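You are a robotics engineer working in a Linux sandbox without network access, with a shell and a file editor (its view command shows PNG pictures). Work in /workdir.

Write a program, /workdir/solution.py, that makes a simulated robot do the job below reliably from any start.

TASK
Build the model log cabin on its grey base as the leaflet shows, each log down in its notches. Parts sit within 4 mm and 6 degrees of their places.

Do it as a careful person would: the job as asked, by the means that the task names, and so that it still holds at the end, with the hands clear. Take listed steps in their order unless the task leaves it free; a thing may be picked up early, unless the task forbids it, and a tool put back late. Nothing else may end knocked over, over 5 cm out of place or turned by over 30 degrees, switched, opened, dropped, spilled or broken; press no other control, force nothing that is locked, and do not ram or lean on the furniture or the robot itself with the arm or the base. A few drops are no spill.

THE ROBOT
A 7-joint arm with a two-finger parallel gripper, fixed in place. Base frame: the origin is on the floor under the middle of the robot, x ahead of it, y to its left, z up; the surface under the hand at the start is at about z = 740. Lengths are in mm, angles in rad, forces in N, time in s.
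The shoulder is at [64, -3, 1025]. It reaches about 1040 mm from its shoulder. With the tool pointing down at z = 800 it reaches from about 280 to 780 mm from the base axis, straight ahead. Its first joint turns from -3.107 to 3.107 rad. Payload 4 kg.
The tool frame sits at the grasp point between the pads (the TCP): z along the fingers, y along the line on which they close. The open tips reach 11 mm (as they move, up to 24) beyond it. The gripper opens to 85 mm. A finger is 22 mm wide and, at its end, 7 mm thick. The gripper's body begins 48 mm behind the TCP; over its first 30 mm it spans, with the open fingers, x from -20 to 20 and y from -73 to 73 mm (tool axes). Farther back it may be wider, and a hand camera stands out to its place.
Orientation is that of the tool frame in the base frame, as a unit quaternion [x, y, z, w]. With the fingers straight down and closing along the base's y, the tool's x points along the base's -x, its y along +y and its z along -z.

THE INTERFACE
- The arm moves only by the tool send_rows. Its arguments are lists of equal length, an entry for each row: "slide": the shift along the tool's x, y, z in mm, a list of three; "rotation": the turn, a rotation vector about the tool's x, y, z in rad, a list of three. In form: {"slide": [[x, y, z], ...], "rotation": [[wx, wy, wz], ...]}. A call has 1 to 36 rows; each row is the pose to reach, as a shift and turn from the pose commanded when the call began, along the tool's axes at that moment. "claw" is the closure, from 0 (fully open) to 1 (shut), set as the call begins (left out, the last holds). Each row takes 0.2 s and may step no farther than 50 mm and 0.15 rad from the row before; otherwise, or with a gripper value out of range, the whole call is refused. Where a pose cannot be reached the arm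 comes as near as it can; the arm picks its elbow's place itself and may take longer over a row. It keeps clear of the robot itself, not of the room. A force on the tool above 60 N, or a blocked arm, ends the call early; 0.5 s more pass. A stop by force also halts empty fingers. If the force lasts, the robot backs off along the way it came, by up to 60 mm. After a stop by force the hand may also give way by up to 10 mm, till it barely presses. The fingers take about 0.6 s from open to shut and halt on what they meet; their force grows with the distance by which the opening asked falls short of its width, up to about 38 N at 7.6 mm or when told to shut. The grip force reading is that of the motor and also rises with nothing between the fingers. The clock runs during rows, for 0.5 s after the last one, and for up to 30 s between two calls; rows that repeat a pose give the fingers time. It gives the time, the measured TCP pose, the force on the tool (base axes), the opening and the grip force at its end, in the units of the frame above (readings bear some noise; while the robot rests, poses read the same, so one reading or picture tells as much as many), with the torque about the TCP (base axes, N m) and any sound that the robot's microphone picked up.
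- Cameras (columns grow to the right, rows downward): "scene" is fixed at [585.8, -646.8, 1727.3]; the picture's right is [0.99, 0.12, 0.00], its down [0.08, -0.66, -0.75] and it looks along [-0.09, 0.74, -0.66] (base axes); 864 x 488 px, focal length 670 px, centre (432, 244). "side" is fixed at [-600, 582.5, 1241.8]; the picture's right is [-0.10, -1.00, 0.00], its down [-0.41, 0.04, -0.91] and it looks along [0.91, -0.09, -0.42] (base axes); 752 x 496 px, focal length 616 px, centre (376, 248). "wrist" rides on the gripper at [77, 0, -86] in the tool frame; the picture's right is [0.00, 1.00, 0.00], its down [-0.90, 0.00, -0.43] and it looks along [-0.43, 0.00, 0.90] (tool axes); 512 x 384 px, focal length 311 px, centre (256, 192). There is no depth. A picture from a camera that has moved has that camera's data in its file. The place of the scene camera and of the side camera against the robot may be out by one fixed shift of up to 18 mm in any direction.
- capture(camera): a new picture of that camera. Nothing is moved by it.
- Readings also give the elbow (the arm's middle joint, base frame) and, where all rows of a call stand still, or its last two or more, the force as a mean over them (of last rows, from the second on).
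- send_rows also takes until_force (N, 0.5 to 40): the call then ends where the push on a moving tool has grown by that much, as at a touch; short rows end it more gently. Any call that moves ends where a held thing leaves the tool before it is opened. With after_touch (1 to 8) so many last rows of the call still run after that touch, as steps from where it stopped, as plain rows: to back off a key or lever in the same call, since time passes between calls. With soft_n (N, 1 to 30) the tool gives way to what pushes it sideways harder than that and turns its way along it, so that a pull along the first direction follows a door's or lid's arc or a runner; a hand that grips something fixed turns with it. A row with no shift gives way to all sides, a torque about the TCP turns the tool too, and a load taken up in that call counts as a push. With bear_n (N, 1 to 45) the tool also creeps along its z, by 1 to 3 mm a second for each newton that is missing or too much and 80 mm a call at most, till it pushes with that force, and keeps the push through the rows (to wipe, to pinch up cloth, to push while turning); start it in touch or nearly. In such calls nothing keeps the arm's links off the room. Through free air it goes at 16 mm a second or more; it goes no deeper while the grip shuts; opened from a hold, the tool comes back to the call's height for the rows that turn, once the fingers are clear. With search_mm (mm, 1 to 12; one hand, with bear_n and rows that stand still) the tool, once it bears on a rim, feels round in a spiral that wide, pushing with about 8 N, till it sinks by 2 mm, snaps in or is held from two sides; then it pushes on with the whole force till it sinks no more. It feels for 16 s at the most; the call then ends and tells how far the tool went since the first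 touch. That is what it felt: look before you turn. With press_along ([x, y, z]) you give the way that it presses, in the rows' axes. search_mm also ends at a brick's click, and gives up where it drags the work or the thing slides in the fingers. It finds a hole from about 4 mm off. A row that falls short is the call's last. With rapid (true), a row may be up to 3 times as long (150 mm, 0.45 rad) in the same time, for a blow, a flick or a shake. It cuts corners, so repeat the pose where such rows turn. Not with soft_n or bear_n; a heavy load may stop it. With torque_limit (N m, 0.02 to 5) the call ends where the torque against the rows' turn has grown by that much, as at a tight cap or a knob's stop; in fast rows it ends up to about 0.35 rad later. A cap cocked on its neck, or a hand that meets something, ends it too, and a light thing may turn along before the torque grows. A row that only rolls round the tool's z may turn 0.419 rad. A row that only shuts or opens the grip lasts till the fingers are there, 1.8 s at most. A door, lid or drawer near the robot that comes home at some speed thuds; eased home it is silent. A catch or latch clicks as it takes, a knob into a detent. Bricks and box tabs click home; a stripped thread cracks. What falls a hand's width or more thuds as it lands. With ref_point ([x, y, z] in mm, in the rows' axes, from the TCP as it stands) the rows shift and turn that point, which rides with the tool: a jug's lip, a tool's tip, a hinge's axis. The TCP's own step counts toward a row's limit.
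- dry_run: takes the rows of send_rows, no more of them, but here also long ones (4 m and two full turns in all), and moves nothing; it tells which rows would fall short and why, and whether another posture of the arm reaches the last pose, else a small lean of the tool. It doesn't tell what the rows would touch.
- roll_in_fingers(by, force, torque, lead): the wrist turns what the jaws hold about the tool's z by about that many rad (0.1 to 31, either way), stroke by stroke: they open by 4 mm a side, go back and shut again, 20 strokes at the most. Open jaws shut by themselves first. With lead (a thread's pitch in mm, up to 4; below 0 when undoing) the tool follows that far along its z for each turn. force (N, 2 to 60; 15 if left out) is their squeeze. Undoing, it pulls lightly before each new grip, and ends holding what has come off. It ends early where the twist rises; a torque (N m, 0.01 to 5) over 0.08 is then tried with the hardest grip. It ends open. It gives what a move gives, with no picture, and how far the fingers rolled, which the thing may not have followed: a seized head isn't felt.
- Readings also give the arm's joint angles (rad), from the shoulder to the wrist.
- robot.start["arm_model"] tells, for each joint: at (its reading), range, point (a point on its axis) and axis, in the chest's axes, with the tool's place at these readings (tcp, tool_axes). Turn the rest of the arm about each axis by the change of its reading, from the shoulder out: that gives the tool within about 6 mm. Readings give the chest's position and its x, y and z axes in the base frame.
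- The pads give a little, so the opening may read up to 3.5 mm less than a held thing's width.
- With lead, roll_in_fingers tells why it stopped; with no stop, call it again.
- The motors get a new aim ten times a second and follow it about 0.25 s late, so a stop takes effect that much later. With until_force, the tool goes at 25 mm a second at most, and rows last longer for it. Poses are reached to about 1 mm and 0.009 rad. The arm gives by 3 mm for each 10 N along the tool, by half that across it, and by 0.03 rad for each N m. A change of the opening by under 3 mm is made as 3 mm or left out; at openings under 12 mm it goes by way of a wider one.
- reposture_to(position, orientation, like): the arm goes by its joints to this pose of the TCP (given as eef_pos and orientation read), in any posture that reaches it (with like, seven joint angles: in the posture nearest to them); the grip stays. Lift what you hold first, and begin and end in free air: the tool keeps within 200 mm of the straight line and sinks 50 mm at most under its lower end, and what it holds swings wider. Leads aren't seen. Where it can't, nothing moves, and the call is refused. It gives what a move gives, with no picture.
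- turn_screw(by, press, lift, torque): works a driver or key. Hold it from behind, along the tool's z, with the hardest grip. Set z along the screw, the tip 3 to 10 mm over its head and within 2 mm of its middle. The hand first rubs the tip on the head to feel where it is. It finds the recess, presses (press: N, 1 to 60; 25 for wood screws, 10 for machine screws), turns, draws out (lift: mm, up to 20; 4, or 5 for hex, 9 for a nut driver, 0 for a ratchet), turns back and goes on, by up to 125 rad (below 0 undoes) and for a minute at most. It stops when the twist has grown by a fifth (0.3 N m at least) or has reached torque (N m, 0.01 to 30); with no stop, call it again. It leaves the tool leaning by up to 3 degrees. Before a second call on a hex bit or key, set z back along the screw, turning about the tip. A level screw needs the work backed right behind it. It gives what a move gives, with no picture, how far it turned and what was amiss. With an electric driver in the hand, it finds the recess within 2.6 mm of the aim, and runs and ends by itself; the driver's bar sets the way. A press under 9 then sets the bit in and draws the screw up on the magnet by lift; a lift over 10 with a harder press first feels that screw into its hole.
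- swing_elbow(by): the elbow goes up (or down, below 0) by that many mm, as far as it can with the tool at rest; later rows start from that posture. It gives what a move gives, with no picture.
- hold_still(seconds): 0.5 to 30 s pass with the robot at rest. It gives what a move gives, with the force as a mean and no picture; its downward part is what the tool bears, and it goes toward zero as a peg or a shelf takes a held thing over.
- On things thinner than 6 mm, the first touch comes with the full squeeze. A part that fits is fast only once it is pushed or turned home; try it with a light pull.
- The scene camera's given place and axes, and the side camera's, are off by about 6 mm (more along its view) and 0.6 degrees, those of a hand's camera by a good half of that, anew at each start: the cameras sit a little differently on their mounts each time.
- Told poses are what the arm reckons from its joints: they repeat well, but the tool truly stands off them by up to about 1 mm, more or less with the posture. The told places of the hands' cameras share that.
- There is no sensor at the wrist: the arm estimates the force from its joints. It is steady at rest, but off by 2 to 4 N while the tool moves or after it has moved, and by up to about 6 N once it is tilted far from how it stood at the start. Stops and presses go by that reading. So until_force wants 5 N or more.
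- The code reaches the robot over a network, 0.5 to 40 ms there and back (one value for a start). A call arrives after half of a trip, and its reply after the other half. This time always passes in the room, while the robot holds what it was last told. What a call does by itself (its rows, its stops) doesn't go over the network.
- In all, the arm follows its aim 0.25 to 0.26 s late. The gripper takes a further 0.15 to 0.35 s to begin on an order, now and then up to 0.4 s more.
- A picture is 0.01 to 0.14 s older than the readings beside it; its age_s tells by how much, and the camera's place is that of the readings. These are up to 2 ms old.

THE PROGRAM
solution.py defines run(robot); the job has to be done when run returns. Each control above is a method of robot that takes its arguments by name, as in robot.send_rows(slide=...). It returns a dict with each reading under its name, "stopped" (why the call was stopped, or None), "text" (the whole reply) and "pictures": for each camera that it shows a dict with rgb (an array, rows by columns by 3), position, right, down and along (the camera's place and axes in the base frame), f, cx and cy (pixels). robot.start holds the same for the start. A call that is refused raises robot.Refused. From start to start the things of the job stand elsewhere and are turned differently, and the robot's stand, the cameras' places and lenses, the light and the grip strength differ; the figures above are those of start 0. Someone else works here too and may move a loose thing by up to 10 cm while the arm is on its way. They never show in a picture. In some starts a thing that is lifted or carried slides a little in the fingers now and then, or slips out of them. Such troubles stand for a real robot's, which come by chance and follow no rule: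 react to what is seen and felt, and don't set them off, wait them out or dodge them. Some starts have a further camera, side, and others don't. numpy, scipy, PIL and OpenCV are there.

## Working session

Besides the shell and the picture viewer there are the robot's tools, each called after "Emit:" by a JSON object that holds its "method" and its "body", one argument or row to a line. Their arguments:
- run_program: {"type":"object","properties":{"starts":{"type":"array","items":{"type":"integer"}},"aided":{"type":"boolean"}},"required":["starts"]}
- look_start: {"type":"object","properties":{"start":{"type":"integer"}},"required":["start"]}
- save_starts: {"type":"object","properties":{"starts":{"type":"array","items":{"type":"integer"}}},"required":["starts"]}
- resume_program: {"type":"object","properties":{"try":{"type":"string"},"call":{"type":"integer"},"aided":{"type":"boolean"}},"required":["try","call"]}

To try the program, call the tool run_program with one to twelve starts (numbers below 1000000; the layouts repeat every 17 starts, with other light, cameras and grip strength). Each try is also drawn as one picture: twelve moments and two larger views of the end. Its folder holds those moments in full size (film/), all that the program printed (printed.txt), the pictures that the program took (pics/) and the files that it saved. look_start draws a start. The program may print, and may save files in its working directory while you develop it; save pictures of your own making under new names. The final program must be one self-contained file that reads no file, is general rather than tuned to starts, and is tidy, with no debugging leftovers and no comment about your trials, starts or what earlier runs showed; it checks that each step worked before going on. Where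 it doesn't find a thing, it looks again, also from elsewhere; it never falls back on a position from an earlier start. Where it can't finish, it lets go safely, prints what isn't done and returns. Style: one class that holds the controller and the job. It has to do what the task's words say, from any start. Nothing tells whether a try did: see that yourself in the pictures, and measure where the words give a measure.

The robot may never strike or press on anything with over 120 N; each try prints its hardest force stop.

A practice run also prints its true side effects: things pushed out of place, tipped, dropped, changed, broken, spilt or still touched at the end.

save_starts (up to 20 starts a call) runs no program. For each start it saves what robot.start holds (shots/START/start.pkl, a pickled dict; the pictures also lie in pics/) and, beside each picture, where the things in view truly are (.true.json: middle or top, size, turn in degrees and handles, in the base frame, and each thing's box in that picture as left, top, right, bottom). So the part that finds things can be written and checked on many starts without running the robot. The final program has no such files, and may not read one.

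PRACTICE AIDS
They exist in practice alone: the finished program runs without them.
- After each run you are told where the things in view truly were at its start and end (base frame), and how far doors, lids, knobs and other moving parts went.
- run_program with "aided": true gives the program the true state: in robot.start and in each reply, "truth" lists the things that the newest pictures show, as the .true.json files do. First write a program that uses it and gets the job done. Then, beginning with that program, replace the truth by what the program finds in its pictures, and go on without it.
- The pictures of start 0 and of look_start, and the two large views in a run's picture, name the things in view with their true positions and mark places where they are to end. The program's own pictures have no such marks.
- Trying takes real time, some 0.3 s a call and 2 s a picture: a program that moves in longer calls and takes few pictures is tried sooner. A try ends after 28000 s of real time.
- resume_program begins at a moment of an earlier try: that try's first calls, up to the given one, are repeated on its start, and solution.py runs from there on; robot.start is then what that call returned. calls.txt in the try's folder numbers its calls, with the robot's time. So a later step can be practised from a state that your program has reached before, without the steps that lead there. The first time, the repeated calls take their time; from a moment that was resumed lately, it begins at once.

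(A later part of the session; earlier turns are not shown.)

```bash
cd /workdir && cat src/c_vision.py
```

```text
# ---------------------------------------------------------------- pictures

def make_view(picture, opening, lens):
    """A wrist picture as brightness and two tints, with the poses of the camera and the tool."""
    axes = np.column_stack([picture['right'], picture['down'], picture['along']])
    told = pose(picture['position'], Rotation.from_matrix(axes).as_rotvec())
    tones = np.log(cv2.GaussianBlur(np.asarray(picture['rgb'], np.float32), (0, 0), 0.6) + 10)
    red, green, blue = cv2.split(tones)
    view = Record(told=told, eye=told @ lens, f=picture['f'],
                  centre=np.array([picture['cx'], picture['cy']]) - 0.5,
                  image=cv2.merge([(red + green + blue) / 3, 2.5 * (red - green), 1.5 * (green - blue)]),
                  hand=Record(shape=hand_shape(round(opening), 2.0), T=told @ inv(MOUNT)))
    view.open = np.ones(red.shape, np.uint8)
    for piece in view.hand.shape.pieces[:8]:
        outline = project(view, apply(inv(MOUNT @ lens), piece))
        cv2.fillConvexPoly(view.open, cv2.convexHull(outline.astype(np.int32)), 0)
    return view


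def project(view, points):
    """Pixels of points that are given in the camera's frame."""
    return view.f * points[..., :2] / np.maximum(points[..., 2:], 1.0) + view.centre


def ramp(x, low, high):
    return np.clip((x - low) / (high - low), 0, 1)


def table_tint(views):
    """The commonest yellowish tint in the pictures."""
    tints = np.vstack([view.image[::4, ::4, 1:][view.open[::4, ::4] > 0] for view in views])
    tints = tints[tints[:, 1] > np.percentile(tints[:, 1], 50)]
    tint = np.median(tints, axis=0)
    for width in (0.3, 0.2, 0.1, 0.1):
        tint = tints[norm(tints - tint) < width].mean(0)
    return tint


def colours(view, tint):
    """For each pixel, how much it is of each colour; the last layer tells where the hand leaves the view open."""
    image = cv2.GaussianBlur(view.image, (0, 0), 0.8)
    light, tints = image[..., 0], image[..., 1:] - tint.astype(np.float32)
    for width in (0.3, 0.2):
        plain = ramp(-norm(tints), -width, -width / 2) * view.open
        tints -= cv2.blur(tints * plain[..., None], (91, 91)) / (cv2.blur(plain, (91, 91)) + 0.05)[..., None]
    red, yellow = cv2.split(tints)
    brown = ramp(red, 0.25, 0.55) * ramp(yellow, -0.45, -0.25)
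    green = ramp(-red, 0.25, 0.55) * ramp(yellow, -0.3, -0.1)
    neutral = ramp(-yellow, 0.12, 0.3) * ramp(-red, -0.7, -0.4)
    plain = ramp(-np.abs(red - 0.05), -0.35, -0.2) * ramp(yellow, -0.3, -0.15)
    wide = np.ones((int(7000 / max(view.eye[2, 3] - TABLE, 150)),) * 2)
    around = cv2.dilate(cv2.erode(cv2.blur(light, (5, 5)) * (plain > 0.3), wide), wide, iterations=3)
    pale = plain * ramp(light - around, 0.0, 0.15) * (around > 0)
    layers = [brown, green, neutral, ramp(norm(tints), 0.08, 0.22), pale, np.ones_like(light)]
    return np.dstack(layers).astype(np.float32) * view.open[..., None]


def make_plan(views, known):
    """A grid over what the views show, and their colours without those of the known things."""
    eyes = np.array([view.eye[:2, 3] for view in views])
    corner = eyes.min(0) - 420
    left = [view.colours * (cv2.dilate(silhouette(view, known), np.ones((5, 5))) == 0)[..., None] for view in views]
    return Record(views=views, colours=left, corner=corner, step=2.0,
                  size=tuple(int(n) for n in (eyes.max(0) + 420 - corner) / 2))


def plan_view(plan, colour, height):
    """Where on a level plane the views show a colour (1), another one (-1) or nothing (0)."""
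    plane = np.array([[plan.step, 0, plan.corner[0]], [0, plan.step, plan.corner[1]], [0, 0, height], [0, 0, 1]])
    total = 0
    for view, layers in zip(plan.views, plan.colours):
        optics = np.array([[view.f, 0, view.centre[0]], [0, view.f, view.centre[1]], [0, 0, 1]])
        total = total + cv2.warpPerspective(layers[..., [colour, -1]].copy(), optics @ inv(view.eye)[:3] @ plane,
                                            plan.size, flags=cv2.INTER_LINEAR | cv2.WARP_INVERSE_MAP)
    return (2 * total[..., 0] - total[..., 1]) / (total[..., 1] + 0.7)


def silhouette(view, parts):
    mask = np.zeros(view.open.shape, np.uint8)
    for part in parts:
        for piece in part.shape.pieces:
            seen = apply(inv(view.eye) @ part.T, piece)
            if seen[:, 2].min() > 10:
                cv2.fillConvexPoly(mask, cv2.convexHull((8 * project(view, seen)).astype(np.int32)), 1, shift=3)
    return mask


def probes(kind, rest):
    """Points (x, y, z, colour, weight) that tell a part at rest by its colour, on it and round it."""
    shape, colour = shape_of(kind), KINDS[kind].colour
    if kind == 'leaflet':
        groups = [(box(np.arange(-200, 201, 25), [y], [2 * y]), colour, 1 / 3) for y in (10, 20, 30)]
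        groups += [(box([s * 225], (10,), (20,)), colour, -0.2) for s in (1, -1)]
        groups += [(box(np.arange(-200, 201, 25), (-10,), (0,)), colour, -0.6)]
    else:
        low, high = (f(apply(rest, shape.corners), axis=0) for f in (np.min, np.max))
        inset = np.minimum(4, (high - low) / 3)
        xs, ys = (np.linspace(low[i] + inset[i], high[i] - inset[i], int(np.clip((high - low)[i] / 8, 3, 9)))
                  for i in (0, 1))
        columns = box(xs, ys, np.arange(high[2], 0, -1.0) - 0.5).reshape(len(xs) * len(ys), -1, 3)
        inside = depth(shape, apply(inv(rest), columns)) > 0
        tops = columns[np.arange(len(columns)), inside.argmax(1)][inside.any(1)]
        z = [tops[:, 2].min()]
        groups = [(np.vstack([tops, tops * (1, 1, 0.5)]) if colour == ODD else tops, colour, 1.0)]
        for i, s in itertools.product((0, 1), (0, 1)):
            out = [(low[i] - 4, high[i] + 4)[s]]
            side = box(xs, out, z) if i else box(out, ys, z)
            groups += [(side, colour, -0.3)] + [(side, ODD, -0.1)] * (colour == PALE)
    return np.vstack([np.c_[points, np.full((len(points), 2), (c, w / len(points)))] for points, c, w in groups])


def candidates(kind, rest, plan, outline, level, most):
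    """The poses within an outline at which the colours in a plan suit a resting part best."""
    points = probes(kind, rest)
    keys, index = np.unique(np.c_[points[:, 2] / 8, points[:, 3]].round().astype(int), axis=0, return_inverse=True)
    maps = np.array([plan_view(plan, colour, level + 8 * layer) for layer, colour in keys])
    area = cv2.fillConvexPoly(np.zeros(maps[0].shape, np.uint8), ((outline - plan.corner) / plan.step).astype(np.int32), 1)
    stride = int(np.clip(np.ptp(points[:, :2], axis=0).min() / 14, 1, 3))
    likely = cv2.dilate(maps.max(0), np.ones((stride * 3,) * 2)) > 0.05
    seeds = np.argwhere((likely & (cv2.erode(area, np.ones((9, 9))) > 0))[::stride, ::stride])[:, ::-1] * stride
    period = PI if any(apart(rest @ A @ inv(rest), turned(z=PI))[1] < 0.1 for A in KINDS[kind].alike) else 2 * PI
    yaws = np.arange(0, period, min(0.2, 1.5 * stride * plan.step / norm(points[:, :2]).max()))
    cell, scores = np.array([1, plan.size[0]]), []
    for yaw in yaws:
        offsets = (apply(turned(z=yaw), points[:, :3])[:, :2] / plan.step).round().astype(int) @ cell
        scores.append(maps.take((seeds @ cell)[:, None] + offsets + index.ravel() * maps[0].size, mode='clip')
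                      @ points[:, 4].astype(np.float32))
    scores, found = np.array(scores), []
    while len(found) < most and scores.size and scores.max() > 0.1:
        i, j = np.unravel_index(scores.argmax(), scores.shape)
        found.append(flat(*(plan.corner + seeds[j] * plan.step), level, yaws[i]) @ rest)
        along, across = apply(turned(z=-yaws[i]), np.c_[seeds - seeds[j], seeds[:, 0]] * plan.step).T[:2]
        size = np.ptp(points[:, :2], axis=0)
        scores[np.ix_(np.abs(wrap(yaws - yaws[i], period)) < 0.8,
                      (np.abs(along) < 0.4 * size[0]) & (np.abs(across) < 0.5 * size[1]))] = 0
    return found


# ---------------------------------------------------------------- edges

def visible_edges(view, part, others):
    """Points on a part's edges that a view should show, and how their pixels follow a shift of the points."""
    shape, A = part.shape, inv(view.eye) @ part.T
    seen = apply(A, shape.points)
    pixel = project(view, seen)
    index = np.flatnonzero((seen[:, 2] > 20) & (pixel > 4).all(1) & (pixel < np.array(view.open.shape[::-1]) - 5).all(1))
    index = index[view.open[pixel[index, 1].astype(int), pixel[index, 0].astype(int)] > 0] if not part.held else index
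    eye, ray = view.eye[:3, 3], part.T[:3, 3] - view.eye[:3, 3]
    for other in [part] + [x for x in others if x is not part] + [view.hand] * part.held:
        off = other.T[:3, 3] - eye
        if len(index) and norm(off - ray * np.clip(off @ ray / (ray @ ray), 0, 1)) < shape.radius + other.shape.radius:
            into = inv(other.T)
            index = index[~hidden(other.shape, apply(into, eye), apply(into @ part.T, shape.points[index]))]
    seen, pixel = seen[index], pixel[index]
    tangent = project(view, seen + shape.along[index] @ A[:3, :3].T) - pixel
    length = norm(tangent) + 1e-9
    tangent /= length[:, None]
    normal = np.c_[-tangent[:, 1], tangent[:, 0]]
    sides = ((project(view, seen[:, None] + shape.sides[index] @ A[:3, :3].T) - pixel[:, None]) * normal[:, None]).sum(2)
    outline = sides[:, 0] * sides[:, 1] > 0
    keep = (length > 0.3 * view.f / seen[:, 2]) & (outline | (np.abs(sides).min(1) > 2.5))
    rate = np.c_[normal, -(normal * seen[:, :2]).sum(1) / seen[:, 2]] * view.f / seen[:, 2:]
    return Record(view=view, pixel=pixel[keep], tangent=tangent[keep], normal=normal[keep], outline=outline[keep],
                  point=apply(view.eye, seen[keep]), rate=rate[keep] @ view.eye[:3, :3].T)


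def all_edges(views, parts, others):
    found = [visible_edges(view, part, others) for view in views for part in parts]
    return [edges for edges in found if len(edges.pixel)]


def jacobian(edges, frame):
    """Pixels across the edges for each unit of a twist that is given in a frame."""
    rate = edges.rate @ frame[:3, :3]
    return np.c_[rate, np.cross(apply(inv(frame), edges.point), rate)]


def strength(edges, reach):
    """How strong an edge of the right direction is, from 0 to 1, at half pixels across each point."""
    offsets = np.arange(-reach - 1, reach + 1.01, 0.5)
    across = edges.pixel[:, None] + edges.normal[:, None] * offsets[:, None]
    before, at, after = (cv2.remap(edges.view.image, (across + k * edges.tangent[:, None]).astype(np.float32), None,
                                   cv2.INTER_LINEAR, borderMode=cv2.BORDER_REPLICATE) for k in (-1.5, 0, 1.5))
    mean = (before + at + after) / 3
    step = norm(mean[:, 4:] - mean[:, :-4])
    clean = np.maximum(step - norm((after - before)[:, 2:-2]) * 2 / 3, 0)
    return step, clean / (clean + 0.15)


def nearest_edge(edges, reach):
    """The offset in pixels from each point to the likeliest edge in the picture, and that edge's strength."""
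    step, power = strength(edges, reach + 0.5)
    a, b, c = step[:, :-2], step[:, 1:-1], step[:, 2:]
    offsets = np.arange(-reach, reach + 0.01, 0.5)
    power = np.where((b >= a) & (b > c), power[:, 1:-1], 0)
    best = np.arange(len(power)), (power * np.exp(-0.5 * (offsets / (0.6 * reach)) ** 2)).argmax(1)
    return offsets[best[1]] + 0.25 * (a - c)[best] / np.minimum((a - 2 * b + c)[best], -1e-6), power[best]


def shift(parts, frame, change):
    """Moves parts together by a twist that is given in a frame."""
    motion = frame @ untwist(change) @ inv(frame)
    for part in parts:
        part.T = motion @ part.T


def best_change(found, jacobians, spread):
    """The twist within about the spread that lays most points on edges, by a search that narrows."""
    J = np.vstack(jacobians).astype(np.float32)
    reach = int(np.clip(2.5 * np.percentile(norm(J * spread), 90), 3, 45))
    power = np.vstack([strength(edges, reach)[1] * (1 + edges.outline[:, None]) for edges in found])
    power = cv2.GaussianBlur(power.astype(np.float32), (7, 1), 1.2)
    power = np.pad(np.maximum(power - power.mean(1, keepdims=True), 0), ((0, 0), (1, 1)))
    rate = np.abs(J[:, :3]) / norm(J[:, :3])[:, None]
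    weight = (rate ** 2 / ((rate ** 2).sum(0) + 8) ** 0.7).sum(1)
    random = np.random.default_rng(0)
    use = random.permutation(len(J))[:500]
    J, power, weight = J[use], power[use], weight[use]
    best = np.zeros((1, 6))
    for scale, keep in ((1, 40), (0.4, 20), (0.15, 8), (0.06, 1)):
        tries = np.vstack([best, np.repeat(best, 1200 // len(best), 0) + random.normal(size=(1200, 6)) * spread * scale])
        column = np.clip(2 * (tries.astype(np.float32) @ J.T + reach) + 1.5, 0, power.shape[1] - 1).astype(int)
        score = power[np.arange(len(J)), column] @ weight
        best = tries[np.argsort(-score * (1 - 0.01 * ((tries / np.maximum(spread, 1e-9)) ** 2).sum(1)))[:keep]]
    return best[0]


def normal_equations(edges, J, reach):
    offset, power = nearest_edge(edges, reach)
    weight = 0.5 * power * (power > 0.15) / (1 + (4 * offset / reach) ** 2) ** 2
    return J.T @ (J * weight[:, None]), J.T @ (weight * offset)


def fit(views, parts, others, spread, frame=None, rounds=1):
    """Moves parts as one body onto their edges in the views. The spread is a twist in the frame (or the first part's)."""
    frame = parts[0].T if frame is None else frame
    spread, start, H = np.maximum(spread, 1e-6), parts[0].T, np.zeros((6, 6))
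    for reach in [0] * rounds + [3] + [2] * 6:
        found = all_edges(views, parts, others)
        if not found:
            break
        jacobians = [jacobian(edges, frame) for edges in found]
        if reach:
            H, b = (sum(x) for x in zip(*(normal_equations(e, J, reach) for e, J in zip(found, jacobians))))
            so_far = twist(inv(frame) @ parts[0].T @ inv(start) @ frame)
            change = np.linalg.solve(H + np.diag(spread ** -2), b - so_far / spread ** 2)
            shift(parts, frame, 1.3 * change)
            if reach == 2 and norm(change * (1, 1, 1, 80, 80, 80)) < 0.05:
                break
        else:
            shift(parts, frame, best_change(found, jacobians, spread))
    return H


def agreement(views, part, others):
    """How well a part lies on edges in the views, lengthwise and crosswise, and how much of it they show."""
    hits, total = np.zeros(3), np.zeros(3)
    for edges in all_edges(views, [part], others):
        offset, power = nearest_edge(edges, 2)
        rate = edges.rate @ part.T[:3, :3]
        weight = (rate / norm(rate)[:, None]) ** 4 * (1 + edges.outline[:, None])
        hits += (power * np.exp(-0.5 * (offset / 0.9) ** 2)) @ weight
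        total += weight.sum(0)
    share = total / (total + 6)
    return np.exp(share @ np.log(hits / (total + 1e-9) + 0.02) / (share.sum() + 1e-9)) * (total.sum() > 0), total.sum()


def evidence(views, part, others):
    """How much of a part's edges the views show, less how much of them they fail to show."""
    total = 0.0
    for edges in all_edges(views, [part], others):
        offset, power = nearest_edge(edges, 2)
        total += (power * np.exp(-0.5 * (offset / 0.9) ** 2) - 0.25).sum()
    return total


def contrast(views, part, others):
    """How much more of the part's colour the views show inside its silhouette than round it."""
    sums, cross = np.zeros((2, 2)), np.ones((3, 3))
    near = [x for x in others if norm(x.T[:2, 3] - part.T[:2, 3]) < part.shape.radius + x.shape.radius + 50]
    for view in views:
        mask, free = silhouette(view, [part]), view.open > silhouette(view, near)
        inner = cv2.erode(mask, cross) > 0
        outer = cv2.dilate(mask, cross, iterations=5) > cv2.dilate(mask, cross)
        colour = view.colours[..., KINDS[part.kind].colour]
        sums += [(colour[area & free].sum(), (area & free).sum()) for area in (inner, outer)]
    inside, outside = (sums[:, 0] + 0.5 * 20) / (sums[:, 1] + 20)
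    return inside - outside


def calibrate(views, base, lens):
    """The camera's true seat against its told one, from several views of the base; moves the base to suit."""
    sights = []
    for view in views:
        seen = thing('base', base.T)
        H = fit([view], [seen], [], np.array([5, 5, 6, 0.015, 0.015, 0.015]), rounds=2)
        score, shown = agreement([view], seen, [])
        if shown > 150:
            wobble = np.diag([0.3, 0.3, 0.3, 0.001, 0.001, 0.001]) ** 2
            weight = np.linalg.cholesky(inv(inv(H + 1e-6 * np.eye(6)) + wobble)).T
            sights.append((view.told, inv(view.eye) @ seen.T, weight))
    level = flat(*base.T[:2, 3], TABLE, yaw_of(base.T))
    prior = np.array([4, 4, 12, 0.01, 0.01, 0.01, 30, 30, 0.7, 0.001, 0.001, 0.2])

    def misfit(x):
        return np.concatenate([weight @ twist(inv(told @ untwist(x[:6]) @ seen) @ level @ untwist(x[6:]))
                               for told, seen, weight in sights] + [x / prior])

    x = least_squares(misfit, np.r_[twist(lens), np.zeros(6)], x_scale=prior, loss='cauchy', f_scale=2.5).x
    base.T = flat(*(level @ untwist(x[6:]))[:3, 3], yaw_of(level) + x[11])
    return untwist(x[:6])
```

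```bash
cd /workdir && cat src/d_motion.py src/e_look.py
```

```text
# ---------------------------------------------------------------- the job

class Unfinished(Exception):
    """The job can't go on."""


class CabinBuilder:
    """Moves the arm, keeps track of the parts and builds the cabin."""

    def __init__(self, robot):
        self.robot, self.reading = robot, robot.start
        joints = np.array(robot.start['arm_model']['point'])
        self.shoulder = np.array(robot.start['chest position']) + (*joints[0, :2], joints[1, 2])
        self.lens, self.tint, self.bias = np.eye(4), None, np.zeros(3)
        self.take_in(robot.start['pictures']['wrist'])
        self.aim = self.tool()
        self.things, self.lost, self.held, self.outline, self.level = [], [], None, None, TABLE

    # ------------------------------------------------------------ moving

    def tool(self):
        return pose(self.reading['eef_pos'] + self.bias, Rotation.from_quat(self.reading['orientation']).as_rotvec())

    def send(self, poses, opening=None, **options):
        """Runs through the poses. Returns why the arm stopped early, or None."""
        if opening is not None:
            options['claw'] = float(np.interp(opening, OPENINGS, CLAWS))
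        for first in range(0, len(poses), 36):
            rows = poses[first:first + 36]
            steps = np.array([twist(inv(self.aim) @ T) for T in rows])
            self.reading = self.robot.send_rows(slide=steps[:, :3].tolist(), rotation=steps[:, 3:].tolist(), **options)
            distance, angle = apart(rows[-1], self.tool())
            if self.reading['stopped'] or distance > 4 or angle > 0.04:
                self.aim = self.tool()
                return self.reading['stopped'] or 'fell short'
            self.aim = rows[-1] @ untwist(0.15 * twist(inv(rows[-1]) @ self.tool()))

    def polar(self, T):
        """Radius, bearing and height of a tool pose, with its turn and its lean against that bearing."""
        x, y = T[:2, 3] - self.shoulder[:2]
        local = turned(z=-np.arctan2(y, x))[:3, :3] @ T[:3, :3]
        lean = np.cross((0, 0, -1), local[:, 2])
        lean *= np.arctan2(norm(lean), -local[2, 2]) / max(norm(lean), 1e-9)
        return np.r_[np.hypot(x, y), np.arctan2(y, x), T[2, 3], yaw_of(turned(*-lean)[:3, :3] @ local), lean[:2]]

    def cartesian(self, polar):
        radius, bearing, height, turn, *lean = polar
        return flat(*self.shoulder[:2], height, bearing) @ pose((radius, 0, 0), (*lean, 0)) @ turned(z=turn) @ DOWN

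    def posture(self, T):
        """For tool poses: how far the wrist is from the shoulder, and about how it is bent and rolled."""
        wrist = T[..., :3, 3] - HAND * T[..., :3, 2] - self.shoulder
        span = norm(wrist)[..., None]
        out = wrist / span
        up = (0, 0, 1) - out * out[..., 2:]
        cosine = np.clip((span ** 2 + FOREARM ** 2 - UPPER_ARM ** 2) / (2 * span * FOREARM), -1, 1)
        forearm = out * cosine - up / norm(up)[..., None] * np.sqrt(1 - cosine ** 2)
        x, y, z = np.moveaxis((forearm[..., None] * T[..., :3, :3]).sum(-2), -1, 0)
        return span[..., 0], np.arccos(np.clip(z, -1, 1)), np.abs(np.arctan2(y, x))

    def strain(self, T):
        """What tool poses cost the arm; infinite where it can't take them."""
        span, bend, roll = self.posture(T)
        cost = 0.1 * roll + ramp(roll, 2.2, 2.7) + 0.5 * ramp(span, SPAN - 20, SPAN) + ramp(-bend, -0.5, -0.25)
        return np.where((span < SPAN) & (span > 300) & (bend > 0.25) & (bend < 1.95) & (roll < 2.7), cost, np.inf)

    def within_reach(self, T):
        """The tool pose, drawn toward the shoulder if it lies too far."""
        wrist = T[:3, 3] - HAND * T[:3, 2] - self.shoulder
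        most = np.sqrt(max((SPAN + 2) ** 2 - wrist[2] ** 2, 0))
        return flat(*(wrist[:2] * min(0, most / norm(wrist[:2]) - 1)), 0) @ T

    def path(self, corners, step=40.0):
        """Rows from the present aim through the corners, on arcs round the robot."""
        rows = [self.aim]
        for corner in corners:
            a, b = self.polar(rows[-1]), self.polar(corner)
            effort = norm((b - a)[:3] * (1, max(a[0], b[0]), 1)) / step
            effort = max(effort, (abs(b[1] - a[1] + b[3] - a[3]) + norm(b[4:] - a[4:]) + 0.6 * abs(b[1] - a[1])) / 0.13)
            if effort > 0.002:
                shares = np.linspace(0, 1, int(effort) + 2)[1:]
                rows += [self.within_reach(self.cartesian(a + (b - a) * share)) for share in shares]
            rows.append(rows[-1])
        return rows[1:]

    def clearance(self, T, things, most):
        """The least distance of the hand, and of what it holds, from the things."""
        most = gap(hand_shape(round(self.reading['opening'])), T, things, most)
        return gap(self.held.part.shape, T @ self.held.seat, things, most) if self.held else most

    def lowest(self, T):
        """The height of the lowest point of the hand and of what it holds."""
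        low = apply(T, hand_shape(round(self.reading['opening'])).corners)[:, 2].min()
        return min(low, apply(T @ self.held.seat, self.held.part.shape.corners)[:, 2].min()) if self.held else low

    def others(self, *parts):
        """All known things but these and the one in the hand."""
        return [x for x in self.things if not x.held and all(x is not part for part in parts)]

    def travel(self, end, opening=None):
        """Goes to a pose over and round all known things. Returns why the arm stopped early, or None."""
        def raised(T, height):
            return flat(0, 0, max(0, self.level + height - self.lowest(T))) @ T

        things, best = self.others(), (-np.inf, None)
        sheet = [x for x in things if x.kind == 'leaflet']
        for height, inward in sorted(itertools.product((45, 65, 85, 110, 140, 180, 230), (0, 70, 140, 220)),
                                     key=lambda way: way[0] + way[1] / 5):
            corners = [raised(T, height if self.held else max(height, 70)) for T in (self.aim, end)]
            if inward:
                limit = max(max(self.polar(T)[0] for T in corners) - inward, 400)
                corners[1:1] = [self.cartesian(np.minimum(self.polar(T), (limit, *[np.inf] * 5))) for T in corners]
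            first = len(self.path(corners[:1]))
            room = 18.0
            for T in self.path(corners, 25.0)[first:]:
                room = min(self.clearance(T, things, room), self.clearance(T, sheet, room + 12) - 12)
                if room < min(best[0], 15):
                    break
            if room > best[0] + 1:
                best = room, corners
            if room >= 15:
                break
        return self.send(self.path(best[1] + [end]), opening)

    # ------------------------------------------------------------ looking

    def take_in(self, picture):
        view = make_view(picture, self.reading['opening'], self.lens)
        self.bias = view.hand.T[:3, 3] - self.reading['eef_pos']
        if self.tint is not None:
            view.colours = colours(view, self.tint)
        return view

    def look(self):
        return self.take_in(self.robot.capture(camera='wrist')['pictures']['wrist'])

    def viewpoint(self, target, distance, turn=0.0, tilt=0.0):
        """The tool pose from which the camera sees the target in its middle; with no tilt, from straight above."""
        bearing = np.arctan2(*(target[:2] - self.shoulder[:2])[::-1])
        return (flat(*target, bearing + turn) @ turned(y=tilt) @ pose((0, 0, distance))
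                @ DOWN @ turned(z=PI / 2) @ inv(MOUNT))

    def work_bearings(self):
        """Between which bearings the scene camera shows brown things at the table's height."""
        picture = self.robot.capture(camera='scene')['pictures']['scene']
        tones = np.log(np.asarray(picture['rgb'], np.float32) + 10)
        brown = (tones[..., 0] - tones[..., 1] > 0.3) & (tones[..., 1] - tones[..., 2] > 0.3)
        row, column = np.nonzero(cv2.erode(brown.astype(np.uint8), np.ones((2, 2))))
        rays = picture['along'] + (np.outer(column - picture['cx'], picture['right'])
                                   + np.outer(row - picture['cy'], picture['down'])) / picture['f']
        spots = (picture['position'] + rays * (TABLE + 15 - picture['position'][2]) / rays[:, 2:] - self.shoulder)[:, :2]
        spots = spots[(norm(spots) > 280) & (norm(spots) < 950)]
        if len(spots) < 200:
            return self.polar(self.aim)[1] + np.array([-1.3, 1.3])
        return np.percentile(np.arctan2(spots[:, 1], spots[:, 0]), (1, 99))

    def survey(self, low, high, radii=(490, 730)):
        """Views from above, on arcs between two bearings."""
        bearings = np.linspace(low, high, int((high - low) / 0.3) + 2)
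        if self.polar(self.aim)[1] > bearings.mean():
            bearings = bearings[::-1]
        self.send(self.path([flat(0, 0, max(0, TABLE + 320 - self.aim[2, 3])) @ self.aim]), 85)
        views = []
        for radius in radii:
            for bearing in bearings:
                spot = np.r_[self.shoulder[:2] + radius * np.array([np.cos(bearing), np.sin(bearing)]), TABLE]
                self.send(self.path([self.viewpoint(spot, 430)]))
                views.append(self.look())
            bearings = bearings[::-1]
        return views

    def find_table(self, views):
        """Takes the table's tint and outline from the views."""
        self.tint = table_tint(views)
        for view in views:
            view.colours = colours(view, self.tint)
        plan = make_plan(views, [])
        bare = cv2.blur((plan_view(plan, ODD, TABLE) < -0.2) * 1.0, (15, 15)) > 0.8
        _, labels, stats, _ = cv2.connectedComponentsWithStats(bare.astype(np.uint8))
        if len(stats) < 2:
            raise Unfinished('no table is to be seen')
        cells = np.argwhere(labels == 1 + stats[1:, cv2.CC_STAT_AREA].argmax())[:, ::-1]
        self.outline = cv2.convexHull((plan.corner + cells * plan.step).astype(np.float32))[:, 0]

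    def missing(self, kind):
        return KINDS[kind].count - sum(x.kind == kind for x in self.things)

    def judge(self, views, part):
        """How well edges and colours bear out that a part is where it is thought to be."""
        others = self.others(part)
        return agreement(views, part, others)[0] * max(contrast(views, part, others), 0)

    def detect(self, views, kinds):
        """Adds to the known things those missing parts that the views show standing on the table."""
        for kind in filter(self.missing, kinds):
            plan, found = make_plan(views, self.others()), []
            for T in candidates(kind, resting(kind, turned(), 0), plan, self.outline, self.level, 2 * self.missing(kind) + 8):
                part = thing(kind, T)
                near = sorted(views, key=lambda view: norm(view.eye[:2, 3] - T[:2, 3]))[:6]
                fit(near, [part], self.others(), np.array([3, 3, 0.5, 0, 0, 0.4 if kind == 'chimney' else 4 / part.shape.radius]))
                part.score = self.judge(near, part)
                found.append(part)
            for part in sorted(found, key=lambda part: -part.score):
                if self.missing(kind) and part.score > KINDS[kind].least and gap(part.shape, part.T, self.others()) > -3:
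                    self.things.append(part)
                    if kind == 'short log':
                        self.confirm(views, part)

    def seat_camera(self, views):
        """Looks at the base from several sides and works out how the camera really sits on the hand."""
        self.base = next(x for x in self.things if x.kind == 'base')
        close = []
        for turn, distance in ((-1.9, 250), (-1.0, 300), (0, 230), (1.0, 260), (1.9, 290)):
            ways = [self.viewpoint(self.base.T[:3, 3], distance, turn * share, tilt)
                    for share in (1, 0.8, 0.6) for tilt in (0.45, 0.3, 0.15, 0.6, 0)]
            ways = [T for T in ways if np.isfinite(self.strain(T)) and self.clearance(T, self.others(), 40) > 30]
            if ways and not self.travel(ways[0]):
                close.append(self.look())
        useful = close + sorted(views, key=lambda view: norm(view.eye[:2, 3] - self.base.T[:2, 3]))[:5]
        for _ in range(2):
            self.lens = calibrate(useful, self.base, self.lens)
            for view in views + close:
                view.eye = view.told @ self.lens
        self.level = self.base.T[2, 3]
        return close
```

```bash
cd /workdir && cat src/f_plan.py src/g_job.py src/z_run.py dev/dbg.py
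```

```text
    # ------------------------------------------------------------ planning

    def room(self, tool, width, things):
        """How widely the fingers may open round a part at a tool pose, and what tight quarters cost there."""
        for play in (10, 7, 5):
            hand = hand_shape(width + play)
            free = min(gap(hand, tool @ pose((0, 0, -back)), things, 8.0) for back in (0, 25, 50))
            free = min(free, apply(tool, hand.corners)[:, 2].min() - self.level + 8)
            if free > 1.5:
                break
        return width + play, 0.15 * (10 - play) + np.interp(free, (-1.5, 0.5, 1.5, 4), (8, 3, 0.8, 0), left=np.inf)

    def ways_down(self, kind, goal, slack):
        """The poses in which a part may be let go at a goal, with their costs."""
        rolls = np.linspace(-slack, slack, 2 * int(slack / 0.039) + 1)
        upright = [A for A in KINDS[kind].alike if A[2, 2] > 0.5]
        return (np.array([flat(0, 0, 11 * abs(roll)) @ goal @ turned(roll) @ A for roll in rolls for A in upright]),
                np.repeat(10 * np.abs(rolls), len(upright)))

    def way_costs(self, kind, ways, held):
        """What each way down (columns) costs the arm with each grip (rows)."""
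        tools = ways[0] @ held[:, None]
        above = flat(0, 0, KINDS[kind].lead + 4) @ tools
        return ways[1] + np.maximum(self.strain(tools), self.strain(above)) + np.where(tools[..., 2, 2] < -0.65, 0, np.inf)

    def set_down(self, part, held, goal, slack):
        """The best way to let a part go at a goal with a given grip, or None."""
        ways, best = self.ways_down(part.kind, goal, slack), None
        costs = self.way_costs(part.kind, ways, held[None])[0]
        for i in np.argsort(costs):
            if not costs[i] < (best.cost if best else np.inf):
                break
            opening, tight = self.room(ways[0][i] @ held, KINDS[part.kind].width, self.others(part))
            if costs[i] + tight < (best.cost if best else np.inf):
                best = Record(cost=costs[i] + tight, against=inv(goal) @ ways[0][i], opening=opening)
        return best

    def choose_grip(self, part, goal, limit=np.inf):
        """The best grip that takes a part where it lies and, if a goal is given, sets it down there; or None."""
        hold, best = KINDS[part.kind], None
        held, take, costs = grips(part.kind)
        tools = part.T @ np.array(hold.alike)[:, None] @ take
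        first = costs + self.strain(tools) + np.where(tools[..., 2, 2] < -0.65, 0, np.inf)
        total = first if goal is None else first + self.way_costs(part.kind, self.ways_down(part.kind, goal, hold.slack), held).min(1)
        for turn, i in zip(*np.unravel_index(np.argsort(total, axis=None)[:400], total.shape)):
            if not total[turn, i] < limit - 0.1:
                break
            opening, cost = self.room(tools[turn, i], hold.width, self.others(part))
            if total[turn, i] + cost < limit:
                down = Record(cost=0) if goal is None else self.set_down(part, held[i], goal, hold.slack)
                if down and first[turn, i] + cost + down.cost < limit:
                    limit = first[turn, i] + cost + down.cost
                    best = Record(cost=limit, turn=hold.alike[turn], held=held[i], take=take[i], opening=opening)
        return best

    # ------------------------------------------------------------ keeping track

    def cabin(self):
        return [x for x in self.things if x.place is not None]

    def loose(self, kind=None):
        return [x for x in self.others() if x.place is None and x.kind != 'leaflet' and kind in (None, x.kind)]

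    def forget(self, part):
        """Gives up a part's pose; it will be looked for round there."""
        self.things = [x for x in self.things if x is not part]
        self.lost.append(part)

    def confirm(self, views, part):
        """Refits a loose part; tells whether it is still there, or None if the views don't show enough of it."""
        others, before = self.others(part), part.T
        if agreement(views, part, others)[1] < 0.3 * len(part.shape.points):
            return None
        fit(views, [part], others, np.array([2, 2, 0.5, 0.004, 0.004, 2.5 / part.shape.radius]), flat(*part.T[:3, 3]))
        score = self.judge(views, part)
        if part.kind == 'short log':
            other_way = thing(part.kind, part.T @ turned(z=PI))
            part.trust += evidence(views, part, others) - evidence(views, other_way, others)
            if part.trust < 0:
                part.T, part.trust = other_way.T, -part.trust
        if score < 0.7 * KINDS[part.kind].least:
            part.T = before
            return False
        return True

    def review(self, views):
        """Checks the loose parts against new views, and forgets those that are gone."""
        for part in self.loose():
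            if self.confirm(views, part) is False:
                self.forget(part)

    def look_round(self, spot):
        """Views from above a spot on the table and from both sides of it."""
        views = []
        radius, bearing = self.polar(flat(*spot[:2], 0) @ DOWN)[:2]
        for aside, nearer in ((-0.17, 0), (0, 110), (0.17, 0)):
            eye = self.cartesian((np.clip(radius - nearer - 20, 450, 760), bearing + aside, self.level, 0, 0, 0))[:3, 3]
            self.travel(self.viewpoint(eye, 400), 85)
            views.append(self.look())
        return views

    def find_missing(self):
        """Looks for parts that aren't where they were: first round their last places, then everywhere."""
        for _ in range(4):
            if not self.lost:
                break
            views = self.look_round(self.lost.pop().T[:3, 3])
            self.review(views)
            self.detect(views, KINDS)
            self.lost = [x for x in self.lost if self.missing(x.kind)]
        if any(map(self.missing, KINDS)):
            views = self.survey(self.bearings[0] - 0.25, self.bearings[1] + 0.25, (430, 600, 770))
            self.review(views)
            self.detect(views, KINDS)
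        self.lost = []

    def see_held(self, view, roll=0.0):
        """Measures how the part sits in the fingers, and takes it out of the view."""
        part, tool = self.held.part, view.hand.T
        frame = tool @ pose((0, 0, finger_tip(self.reading['opening']) - 10))
        fits = []
        for spread, rounds, bonus in (((0.8, 0.5, 0.3, 0.015, 0.004, 0.005), 0, 1.2), ((5, 0.8, 5, 0.03 + roll, 0.13, 0.012), 2, 1)):
            part.T = tool @ self.held.seat
            fit([view], [part], [], np.array(spread), frame, rounds)
            fits.append((agreement([view], part, [])[0] * bonus, part.T))
        self.note('  alt', fits[0][0] / 1.2, fits[1][0], twist(inv(fits[0][1]) @ fits[1][1]))
        score, part.T = max(fits, key=lambda found: found[0])
        self.held.seat = inv(tool) @ part.T
        view.open = view.open * (cv2.dilate(silhouette(view, [part]), np.ones((7, 7))) == 0)
        return score

    def see_cabin(self, view, step=()):
        """Measures where the cabin stands in a view, and where the parts of one step sit on it."""
        cabin, others = self.cabin(), self.others()
        upright = flat(*self.base.T[:2, 3], self.level, yaw_of(self.base.T))
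        for part in cabin:
            part.T = upright @ part.place
        wide = agreement([view], self.base, others)[1] + sum(agreement([view], x, others)[1] for x in step) > 150
        fit([view], cabin, others, np.array([1, 1, 0.6, 0.002, 0.002, 0.006]), upright, int(wide))
        for part in step:
            fit([view], [part], others, np.array([0.4, 0.4, 0, 0, 0, 0.4 / part.shape.radius]), flat(*part.T[:3, 3]), 0)
            part.place = inv(self.base.T) @ part.T

    def goal(self, kind, place, below):
        """Where a part belongs: at its place, drawn toward the parts below where these sit off theirs."""
        wire, rows, offsets = apply(place, shape_of(kind).wire), [np.diag([0.1, 0.1, 10])], [np.zeros(3)]
        for part in below:
            touch = wire[depth(part.shape, apply(inv(part.meant), wire)) > -2.5]
            if len(touch):
                x, y = touch.mean(0)[:2] - place[:2, 3]
                rows.append([(1, 0, -y), (0, 1, x)])
                offsets.append((apply(part.place @ inv(part.meant), touch) - touch).mean(0)[:2])
        x, y, yaw = 0.7 * np.linalg.lstsq(np.vstack(rows), np.concatenate(offsets), rcond=None)[0]
        return self.base.T @ flat(x, y, 0) @ place @ turned(z=yaw)

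    # ------------------------------------------------------------ handling

    def holding(self):
        """Whether the fingers still have the part; if not, it is given up for lost."""
        part = self.held.part
        if self.reading['opening'] > KINDS[part.kind].width - 5:
            return True
        part.T, part.held, self.held = self.tool() @ self.held.seat, False, None
        self.forget(part)
        return False

    def pick(self, part, grip):
        """Takes a part and lifts it. Tells whether it is in the hand."""
        planned = part.T @ grip.turn @ grip.take
        if self.travel(planned @ pose((0, 0, -70)), grip.opening):
            return False
        self.review([self.look()])
        tool, above = part.T @ grip.turn @ grip.take, self.aim
        if self.lost or apart(tool, planned)[0] > 5 or apart(tool, planned)[1] > 0.2:
            return False
        self.send(self.path([tool @ pose((0, 0, -55))]))
        if self.send(self.path([tool], 10), until_force=8):
            if (inv(tool) @ self.tool())[2, 3] < -3.5:
                self.send(self.path([above]))
                return False
            self.send(self.path([self.tool() @ pose((0, 0, -2))]))
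        self.send([self.aim] * 2, 0)
        if abs(self.reading['opening'] - KINDS[part.kind].width) > 4.5:
            self.send([self.aim] * 2, grip.opening)
            self.send(self.path([above]))
            return False
        miss = untwist(twist(inv(tool) @ self.tool()) * (1, 0, 1, 0, 1, 0))
        part.held, self.held = True, Record(part=part, seat=inv(grip.turn @ grip.held @ miss))
        self.send(self.path([flat(0, 0, 35) @ self.aim], 15))
        if self.holding():
            self.see_held(self.look(), apart(grip.held, grip.take)[1])
        return self.held is not None

    def release(self, opening):
        """Lets go, backs away and returns the view from there."""
        part = self.held.part
        part.T, part.held, self.held = self.tool() @ self.held.seat, False, None
        self.send([self.aim] * 2, opening)
        self.send(self.path([self.aim @ pose((0, 0, -25)), self.aim @ pose((0, 0, -70))], 20)[:-1])
        return self.look()

    def put(self, goal, lead, slack, below=()):
        """Sets the held part down at goal(), with fresh looks on the way. Returns the view after it, or None."""
        part = self.held.part
        tries = [(0, 0), (1, 0), (-1, 0), (0, 1), (0, -1), (1, 1), (-1, -1), (1, -1), (-1, 1), (2, 0), (-2, 0)]
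        moves = [(0, 0, lead + 25)] + [(1.1 * x, 1.1 * y, z) for x, y in tries for z in (lead + 3, 0)]
        for x, y, height in moves:
            way = self.set_down(part, inv(self.held.seat), goal(), slack)
            if not way:
                return None
            target = goal() @ flat(x, y, 0) @ way.against
            tool = target @ inv(self.held.seat)
            if height > lead + 3:
                self.travel(flat(0, 0, height) @ tool)
            elif height:
                clear = flat(0, 0, max(0, lead + 3 + target[2, 3] - (self.aim @ self.held.seat)[2, 3])) @ self.aim
                self.send(self.path([clear, flat(0, 0, height) @ tool], 15))
            else:
                self.send(self.path([flat(0, 0, lead + 1.5) @ tool, flat(0, 0, 0.3) @ tool], 5), until_force=8)
            if not self.holding():
                return None
            view = self.look()
            self.see_held(view)
            high = (apply(part.T, part.shape.corners) - apply(target, part.shape.corners))[:, 2]
            if not height:
                self.note(' down', x, y, high.mean(), high.max())
            if not height and high.mean() < 2.8 and high.max() < 4.5:
                return self.release(way.opening)
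            if norm(part.T[:2, 3] - self.base.T[:2, 3]) < 110 and height:
                self.see_cabin(view, below)

    def put_aside(self, goal):
        """Sets the held part down on a free spot of the table, from where it can be taken to the goal if one is given."""
        part, held = self.held.part, inv(self.held.seat)
        here = self.polar(self.aim)
        spots = [self.cartesian((radius, bearing, 0, 0, 0, 0))[:2, 3] for radius in range(400, 681, 35)
                 for bearing in np.arange(self.bearings[0], self.bearings[1], 0.06)]
        spots = [spot for spot in spots if cv2.pointPolygonTest(self.outline, tuple(spot), True) > part.shape.radius + 10]
        others, tried, taken = self.others(part), 0, part.T
        for spot in sorted(spots, key=lambda spot: norm(spot - self.aim[:2, 3])):
            for yaw in np.arange(0, 2 * PI, PI / 6):
                rest = resting(part.kind, flat(*spot, 0, yaw), self.level)
                if gap(part.shape, rest, others, 30) < 28:
                    continue
                way = self.set_down(part, held, rest, 0.3 if KINDS[part.kind].width == 22 else 0.1)
                if way and way.cost < 3:
                    part.T = rest
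                    onward = goal is None or self.choose_grip(part, goal, 3.0 + tried)
                    part.T, tried = taken, tried + 1
                    if onward:
                        view = self.put(lambda: rest, 4, 0.3 if KINDS[part.kind].width == 22 else 0.1)
                        if view:
                            part.T = rest
                            self.review([view])
                        return
        raise Unfinished(f'no free spot for the {part.kind}')

    def seated(self, view, part, place):
        """Measures a part that was let go on the cabin; if it is in its place, it becomes part of the cabin."""
        self.see_cabin(view)
        goal, others = self.base.T @ place, self.others(part)
        part.T = min((goal @ A for A in KINDS[part.kind].alike), key=lambda T: apart(T, part.T)[1])
        start = part.T
        tilt = 1.5 / part.shape.radius
        fit([view], [part], others, np.array([1.5, 1.5, 1.5, 0.04, tilt, tilt]))
        error = apply(part.T, part.shape.corners) - apply(start, part.shape.corners)
        score = agreement([view], part, others)[0]
        self.note('seated', part, score, twist(inv(start) @ part.T), np.abs(error[:, 2]).max(), view=view)
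        if np.abs(error[:, 2]).max() < 2.5 and norm(error.mean(0)) < 2.8 and apart(start, part.T)[1] < 0.07:
            part.T = start
            fit([view], [part], others, np.array([1.5, 1.5, 0, 0, 0, tilt]), flat(*start[:3, 3]))
            part.place, part.meant = inv(self.base.T) @ part.T, inv(self.base.T) @ start
        return part.place is not None

    def install(self, kind, place, below):
        """Brings one part of a kind to its place on the cabin, onto the parts below."""
        if kind == 'chimney':
            place = below[0].place @ flat(0, 0, 75.7)
        for _ in range(10):
            if self.lost:
                self.find_missing()
            goal, part, grip = self.base.T @ place, None, None
            parts = sorted(self.loose(kind), key=lambda x: norm(x.T[:2, 3] - goal[:2, 3]))
            if not parts:
                raise Unfinished(f'no {kind} is to be found')
            if norm(parts[0].T[:2, 3] - self.base.T[:2, 3]) < 110:
                parts = parts[:1]
            for target in (goal, None):
                for candidate in parts:
                    better = self.choose_grip(candidate, target, grip.cost - 0.4 if grip else np.inf)
                    if better:
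                        part, grip = candidate, better
                if grip:
                    break
            else:
                raise Unfinished(f'the {kind} cannot be grasped')
            self.note('grip', part, grip.cost, twist(grip.take @ inv(grip.held))[3], -grip.held[0, 2], grip.opening)
            if not self.pick(part, grip):
                continue
            view = self.put(lambda: self.goal(kind, place, below * (kind != 'chimney')), KINDS[kind].lead, KINDS[kind].slack, below)
            if view and self.seated(view, part, place):
                return part
            if self.held:
                self.put_aside(goal)
        raise Unfinished(f'the {kind} does not go into its place')

    def note(self, *what, view=None):
        pass

    def take_stock(self):
        """Finds the table, the base and all parts, and calibrates the wrist camera."""
        self.bearings = self.work_bearings()
        views = self.survey(*self.bearings)
        self.find_table(views)
        self.detect(views, ('base', 'leaflet', 'roof'))
        views += self.seat_camera(views)
        self.things, self.base.place = [self.base], np.eye(4)
        self.detect(views, KINDS)
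        self.find_missing()

    def build(self):
        try:
            self.take_stock()
            below = []
            for step in steps():
                below = [self.install(kind, place, below) for kind, place in step]
            print('The cabin is built.')
        except Unfinished as why:
            print('Not finished:', why)
        self.send(self.path([flat(0, 0, 60) @ self.aim]))


def run(robot):
    CabinBuilder(robot).build()


import pickle, time, sys, traceback
np.set_printoptions(suppress=True, precision=2, linewidth=200)
class Spy:
    def __init__(s, r): s.r=r; s.start=r.start; s.Refused=r.Refused; s.n=0; s.log=[]
    def __getattr__(s, name):
        def call(**k):
            o=getattr(s.r,name)(**k); s.n+=1; s.log.append((name,k,o)); return o
        return call
class Dbg(CabinBuilder):
    f=None
    def out(self,*a):
        if Dbg.f is None: Dbg.f=open('log.txt','w'); Dbg.t0=time.time(); Dbg.states=[]
        print(f'{self.robot.n} {time.time()-Dbg.t0:.0f}s',*[round(float(x),2) if isinstance(x,(float,np.floating)) else x for x in a],file=Dbg.f,flush=True)
    def state(self,tag):
        Dbg.states.append(dict(n=self.robot.n,tag=tag,lens=self.lens,tint=self.tint,level=self.level,outline=self.outline,opening=self.reading['opening'],
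            things=[(x.kind,x.T,x.held,x.place) for x in self.things],seat=self.held.seat if self.held else None))
    def note(self,tag,*a,view=None):
        a=[x.kind if hasattr(x,'kind') else (x*[1,1,1,57.3,57.3,57.3] if isinstance(x,np.ndarray) and x.shape==(6,) else x) for x in a]
        self.out(tag,*a); self.state(tag)
    def send(self, poses, opening=None, **k):
        r=super().send(poses, opening, **k); e=twist(inv(poses[-1])@self.tool())*[1,1,1,57.3,57.3,57.3]
        if r or k or opening==0: self.out('   send',r and r[:45],'err',e,'F',self.reading['ft_force'],'open',self.reading['opening'],self.reading['joint angles'] if r else '')
        snd=[l for l in self.reading['text'].splitlines() if 'sound' in l or 'heard' in l]
        if snd: self.out('   ',*snd)
        return r
    def see_held(self,view,roll=0.0):
        s=self.held.seat; r=super().see_held(view,roll); self.note(' held',r,twist(inv(s)@self.held.seat),self.reading['opening']); return r
    def see_cabin(self,view,step=()):
        T=self.base.T; r=super().see_cabin(view,step); self.note(' cabin',twist(inv(T)@self.base.T)); return r
    def confirm(self,views,part):
        T=part.T; r=super().confirm(views,part)
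        if r is False or r and (apart(T,part.T)[0]>1.5 or apart(T,part.T)[1]>.05): self.note(' confirm',part,r,part.T[:3,3],twist(inv(T)@part.T),self.judge(views,part))
        return r
    def detect(self,views,kinds):
        n=list(self.things); r=super().detect(views,kinds)
        self.note('detect',*[f'{x.kind}:{x.score:.2f}@{x.T[0,3]:.0f},{x.T[1,3]:.0f}' for x in self.things if all(x is not y for y in n)],'missing',[k for k in KINDS if self.missing(k)]); return r
    def forget(self,part):
        self.note('FORGET',part,part.T[:3,3]); super().forget(part)
    def put_aside(self,goal):
        self.note('ASIDE'); return super().put_aside(goal)
def run(robot):
    spy=Spy(robot); b=Dbg(spy); b.out('start')
    try: b.build()
    finally:
        b.state('end'); b.out('end',twist(b.lens)*[1,1,1,1e3,1e3,1e3],b.level,b.reading['t'])
        pickle.dump((robot.start,spy.log,Dbg.states),open('trace.pkl','wb'))
```

```bash
cd /workdir && cat dev/rp.py dev/s.sh dev/a1.py build.sh; ls runs | tr '\n' ' '; ls tmp | tr '\n' ' '; ls shots | tr '\n' ' '; du -sh runs
```

```text
from lib import *
class Trace:
    def __init__(s,run):
        s.start,s.log,s.states=pickle.load(open(glob.glob(f'/workdir/runs/{run}*/trace.pkl')[0],'rb'))
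    def state(s,n,tag=None,first=False):
        c=[x for x in s.states if x['n']<=n and (tag is None or x['tag'].strip()==tag)]
        if first: c=[x for x in c if x['n']==c[-1]['n']]; return c[0]
        return c[-1]
    def reading(s,n):
        for name,k,o in s.log[:n][::-1]:
            if 'opening' in o and name!='capture': return o
        return s.start
    def view(s,n,st=None):
        st=st or s.state(n); name,k,o=s.log[n-1]; assert name=='capture',name
        p=o['pictures']['wrist']; v=make_view(p,s.reading(n)['opening'],st['lens']); v.rgb=p['rgb']; v.colours=colours(v,st['tint']); return v
    def things(s,st):
        L=[]
        for k,T,h,p in st['things']:
            t=thing(k,T); t.held=h; t.place=p; L.append(t)
        return L
    def builder(s,n,st=None):
        st=st or s.state(n); b=CabinBuilder(Record(start=s.start)); b.lens,b.tint,b.level,b.outline=st['lens'],st['tint'],st['level'],st['outline']
        b.things=s.things(st); b.base=next(x for x in b.things if x.kind=='base'); b.reading=s.reading(n); b.aim=b.tool()
        h=[x for x in b.things if x.held]
        if h: b.held=Record(part=h[0],seat=st['seat'])
        return b
    def draw(s,n,k=1.25,st=None):
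        st=st or s.state(n); v=s.view(n,st); L=s.things(st)
        im=drawv(v,v.rgb,L,L,k); cv2.putText(im,str(n),(5,18),0,.6,(255,255,0),2); return im
if __name__=='__main__':
    t=Trace(sys.argv[1]); ims=[t.draw(int(n),float(sys.argv[2])) for n in sys.argv[3:]]
    c=2 if len(ims)>1 else 1
    while len(ims)%c: ims.append(ims[0]*0)
    cv2.imwrite('/workdir/tmp/o.png',np.vstack([np.hstack(ims[i:i+c]) for i in range(0,len(ims),c)])[...,::-1])
#!/bin/bash
# s.sh run from to : compact log
awk -v a=$2 -v b=$3 '$1>=a && $1<=b' /workdir/runs/$1*/log.txt | grep -vE "${4:-  alt}" | sed -E 's/ [0-9]+s / /; s/ +/ /g; s/\[ /[/g' | cut -c1-${W:-120}
from rp import *
for run in sys.argv[1:]:
    t=Trace(run); print('==',run); E=[]; prev=None
    for st in t.states:
        if st['tag'].strip()!='held': continue
        k,T=[(k,T) for k,T,h,p in st['things'] if h][0]
        o=t.log[st['n']-1][2]; tr=[x for x in o.get('truth',[]) if x['name'].endswith(k)]
        if not tr: continue
        x=min(tr,key=lambda x:norm(np.array(x['centre'])-T[:3,3]))
        d=T[:3,3]-x['centre']; yaw=yaw_of(T); dl=apply(turned(z=-yaw),d); dy=np.degrees(wrap(yaw-np.radians(x['yaw']),PI))
        tilt=np.degrees(np.arccos(abs(T[2,2]))); 
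        tool=T@inv(st['seat']); rel=apply(inv(tool),np.array(x['centre'],float))
        slid=prev is not None and prev[0]==k and st['n']-prev[1]<6 and (norm(rel-prev[2])>1.6)
        E.append(np.r_[dl,dy,tilt-x['tilt']])
        if np.abs(dl).max()>1.8 or abs(dy)>1.5 or abs(tilt-x['tilt'])>2 or slid: print(st['n'],k,dl,round(dy,1),'tilt',round(tilt,1),x['tilt'],'slid' if slid else '',rel-prev[2] if slid else '')
        prev=(k,st['n'],rel)
    E=np.array(E); print('mean',E.mean(0),'sd',E.std(0))
#!/bin/bash
cd /workdir; cat src/[a-y]_*.py ${1:-src/z_run.py} > solution.py; python -m py_compile solution.py && wc -l solution.py
002_start0 003_start1 004_start1 005_start10 005_start13 005_start14 005_start16 005_start3 005_start7 006_start2 006_start4 006_start5 006_start6 006_start8 006_start9 007_start6 008_start0 008_start1 008_start2 008_start3 009_start0 009_start1 009_start10 009_start4 009_start5 009_start7 009_start8 009_start9 _all.py a.png b.png c.png d.png det10.pkl det13.pkl det14.pkl det16.pkl det2.pkl det3.pkl det4.pkl det5.pkl det6.pkl det7.pkl det8.pkl det9.pkl g0.png g1.png g2.png g3.png held.pkl heldR.pkl o.png 0 1 10 11 12 13 14 15 16 2 3 4 5 6 7 8 9 2.0G	runs
```

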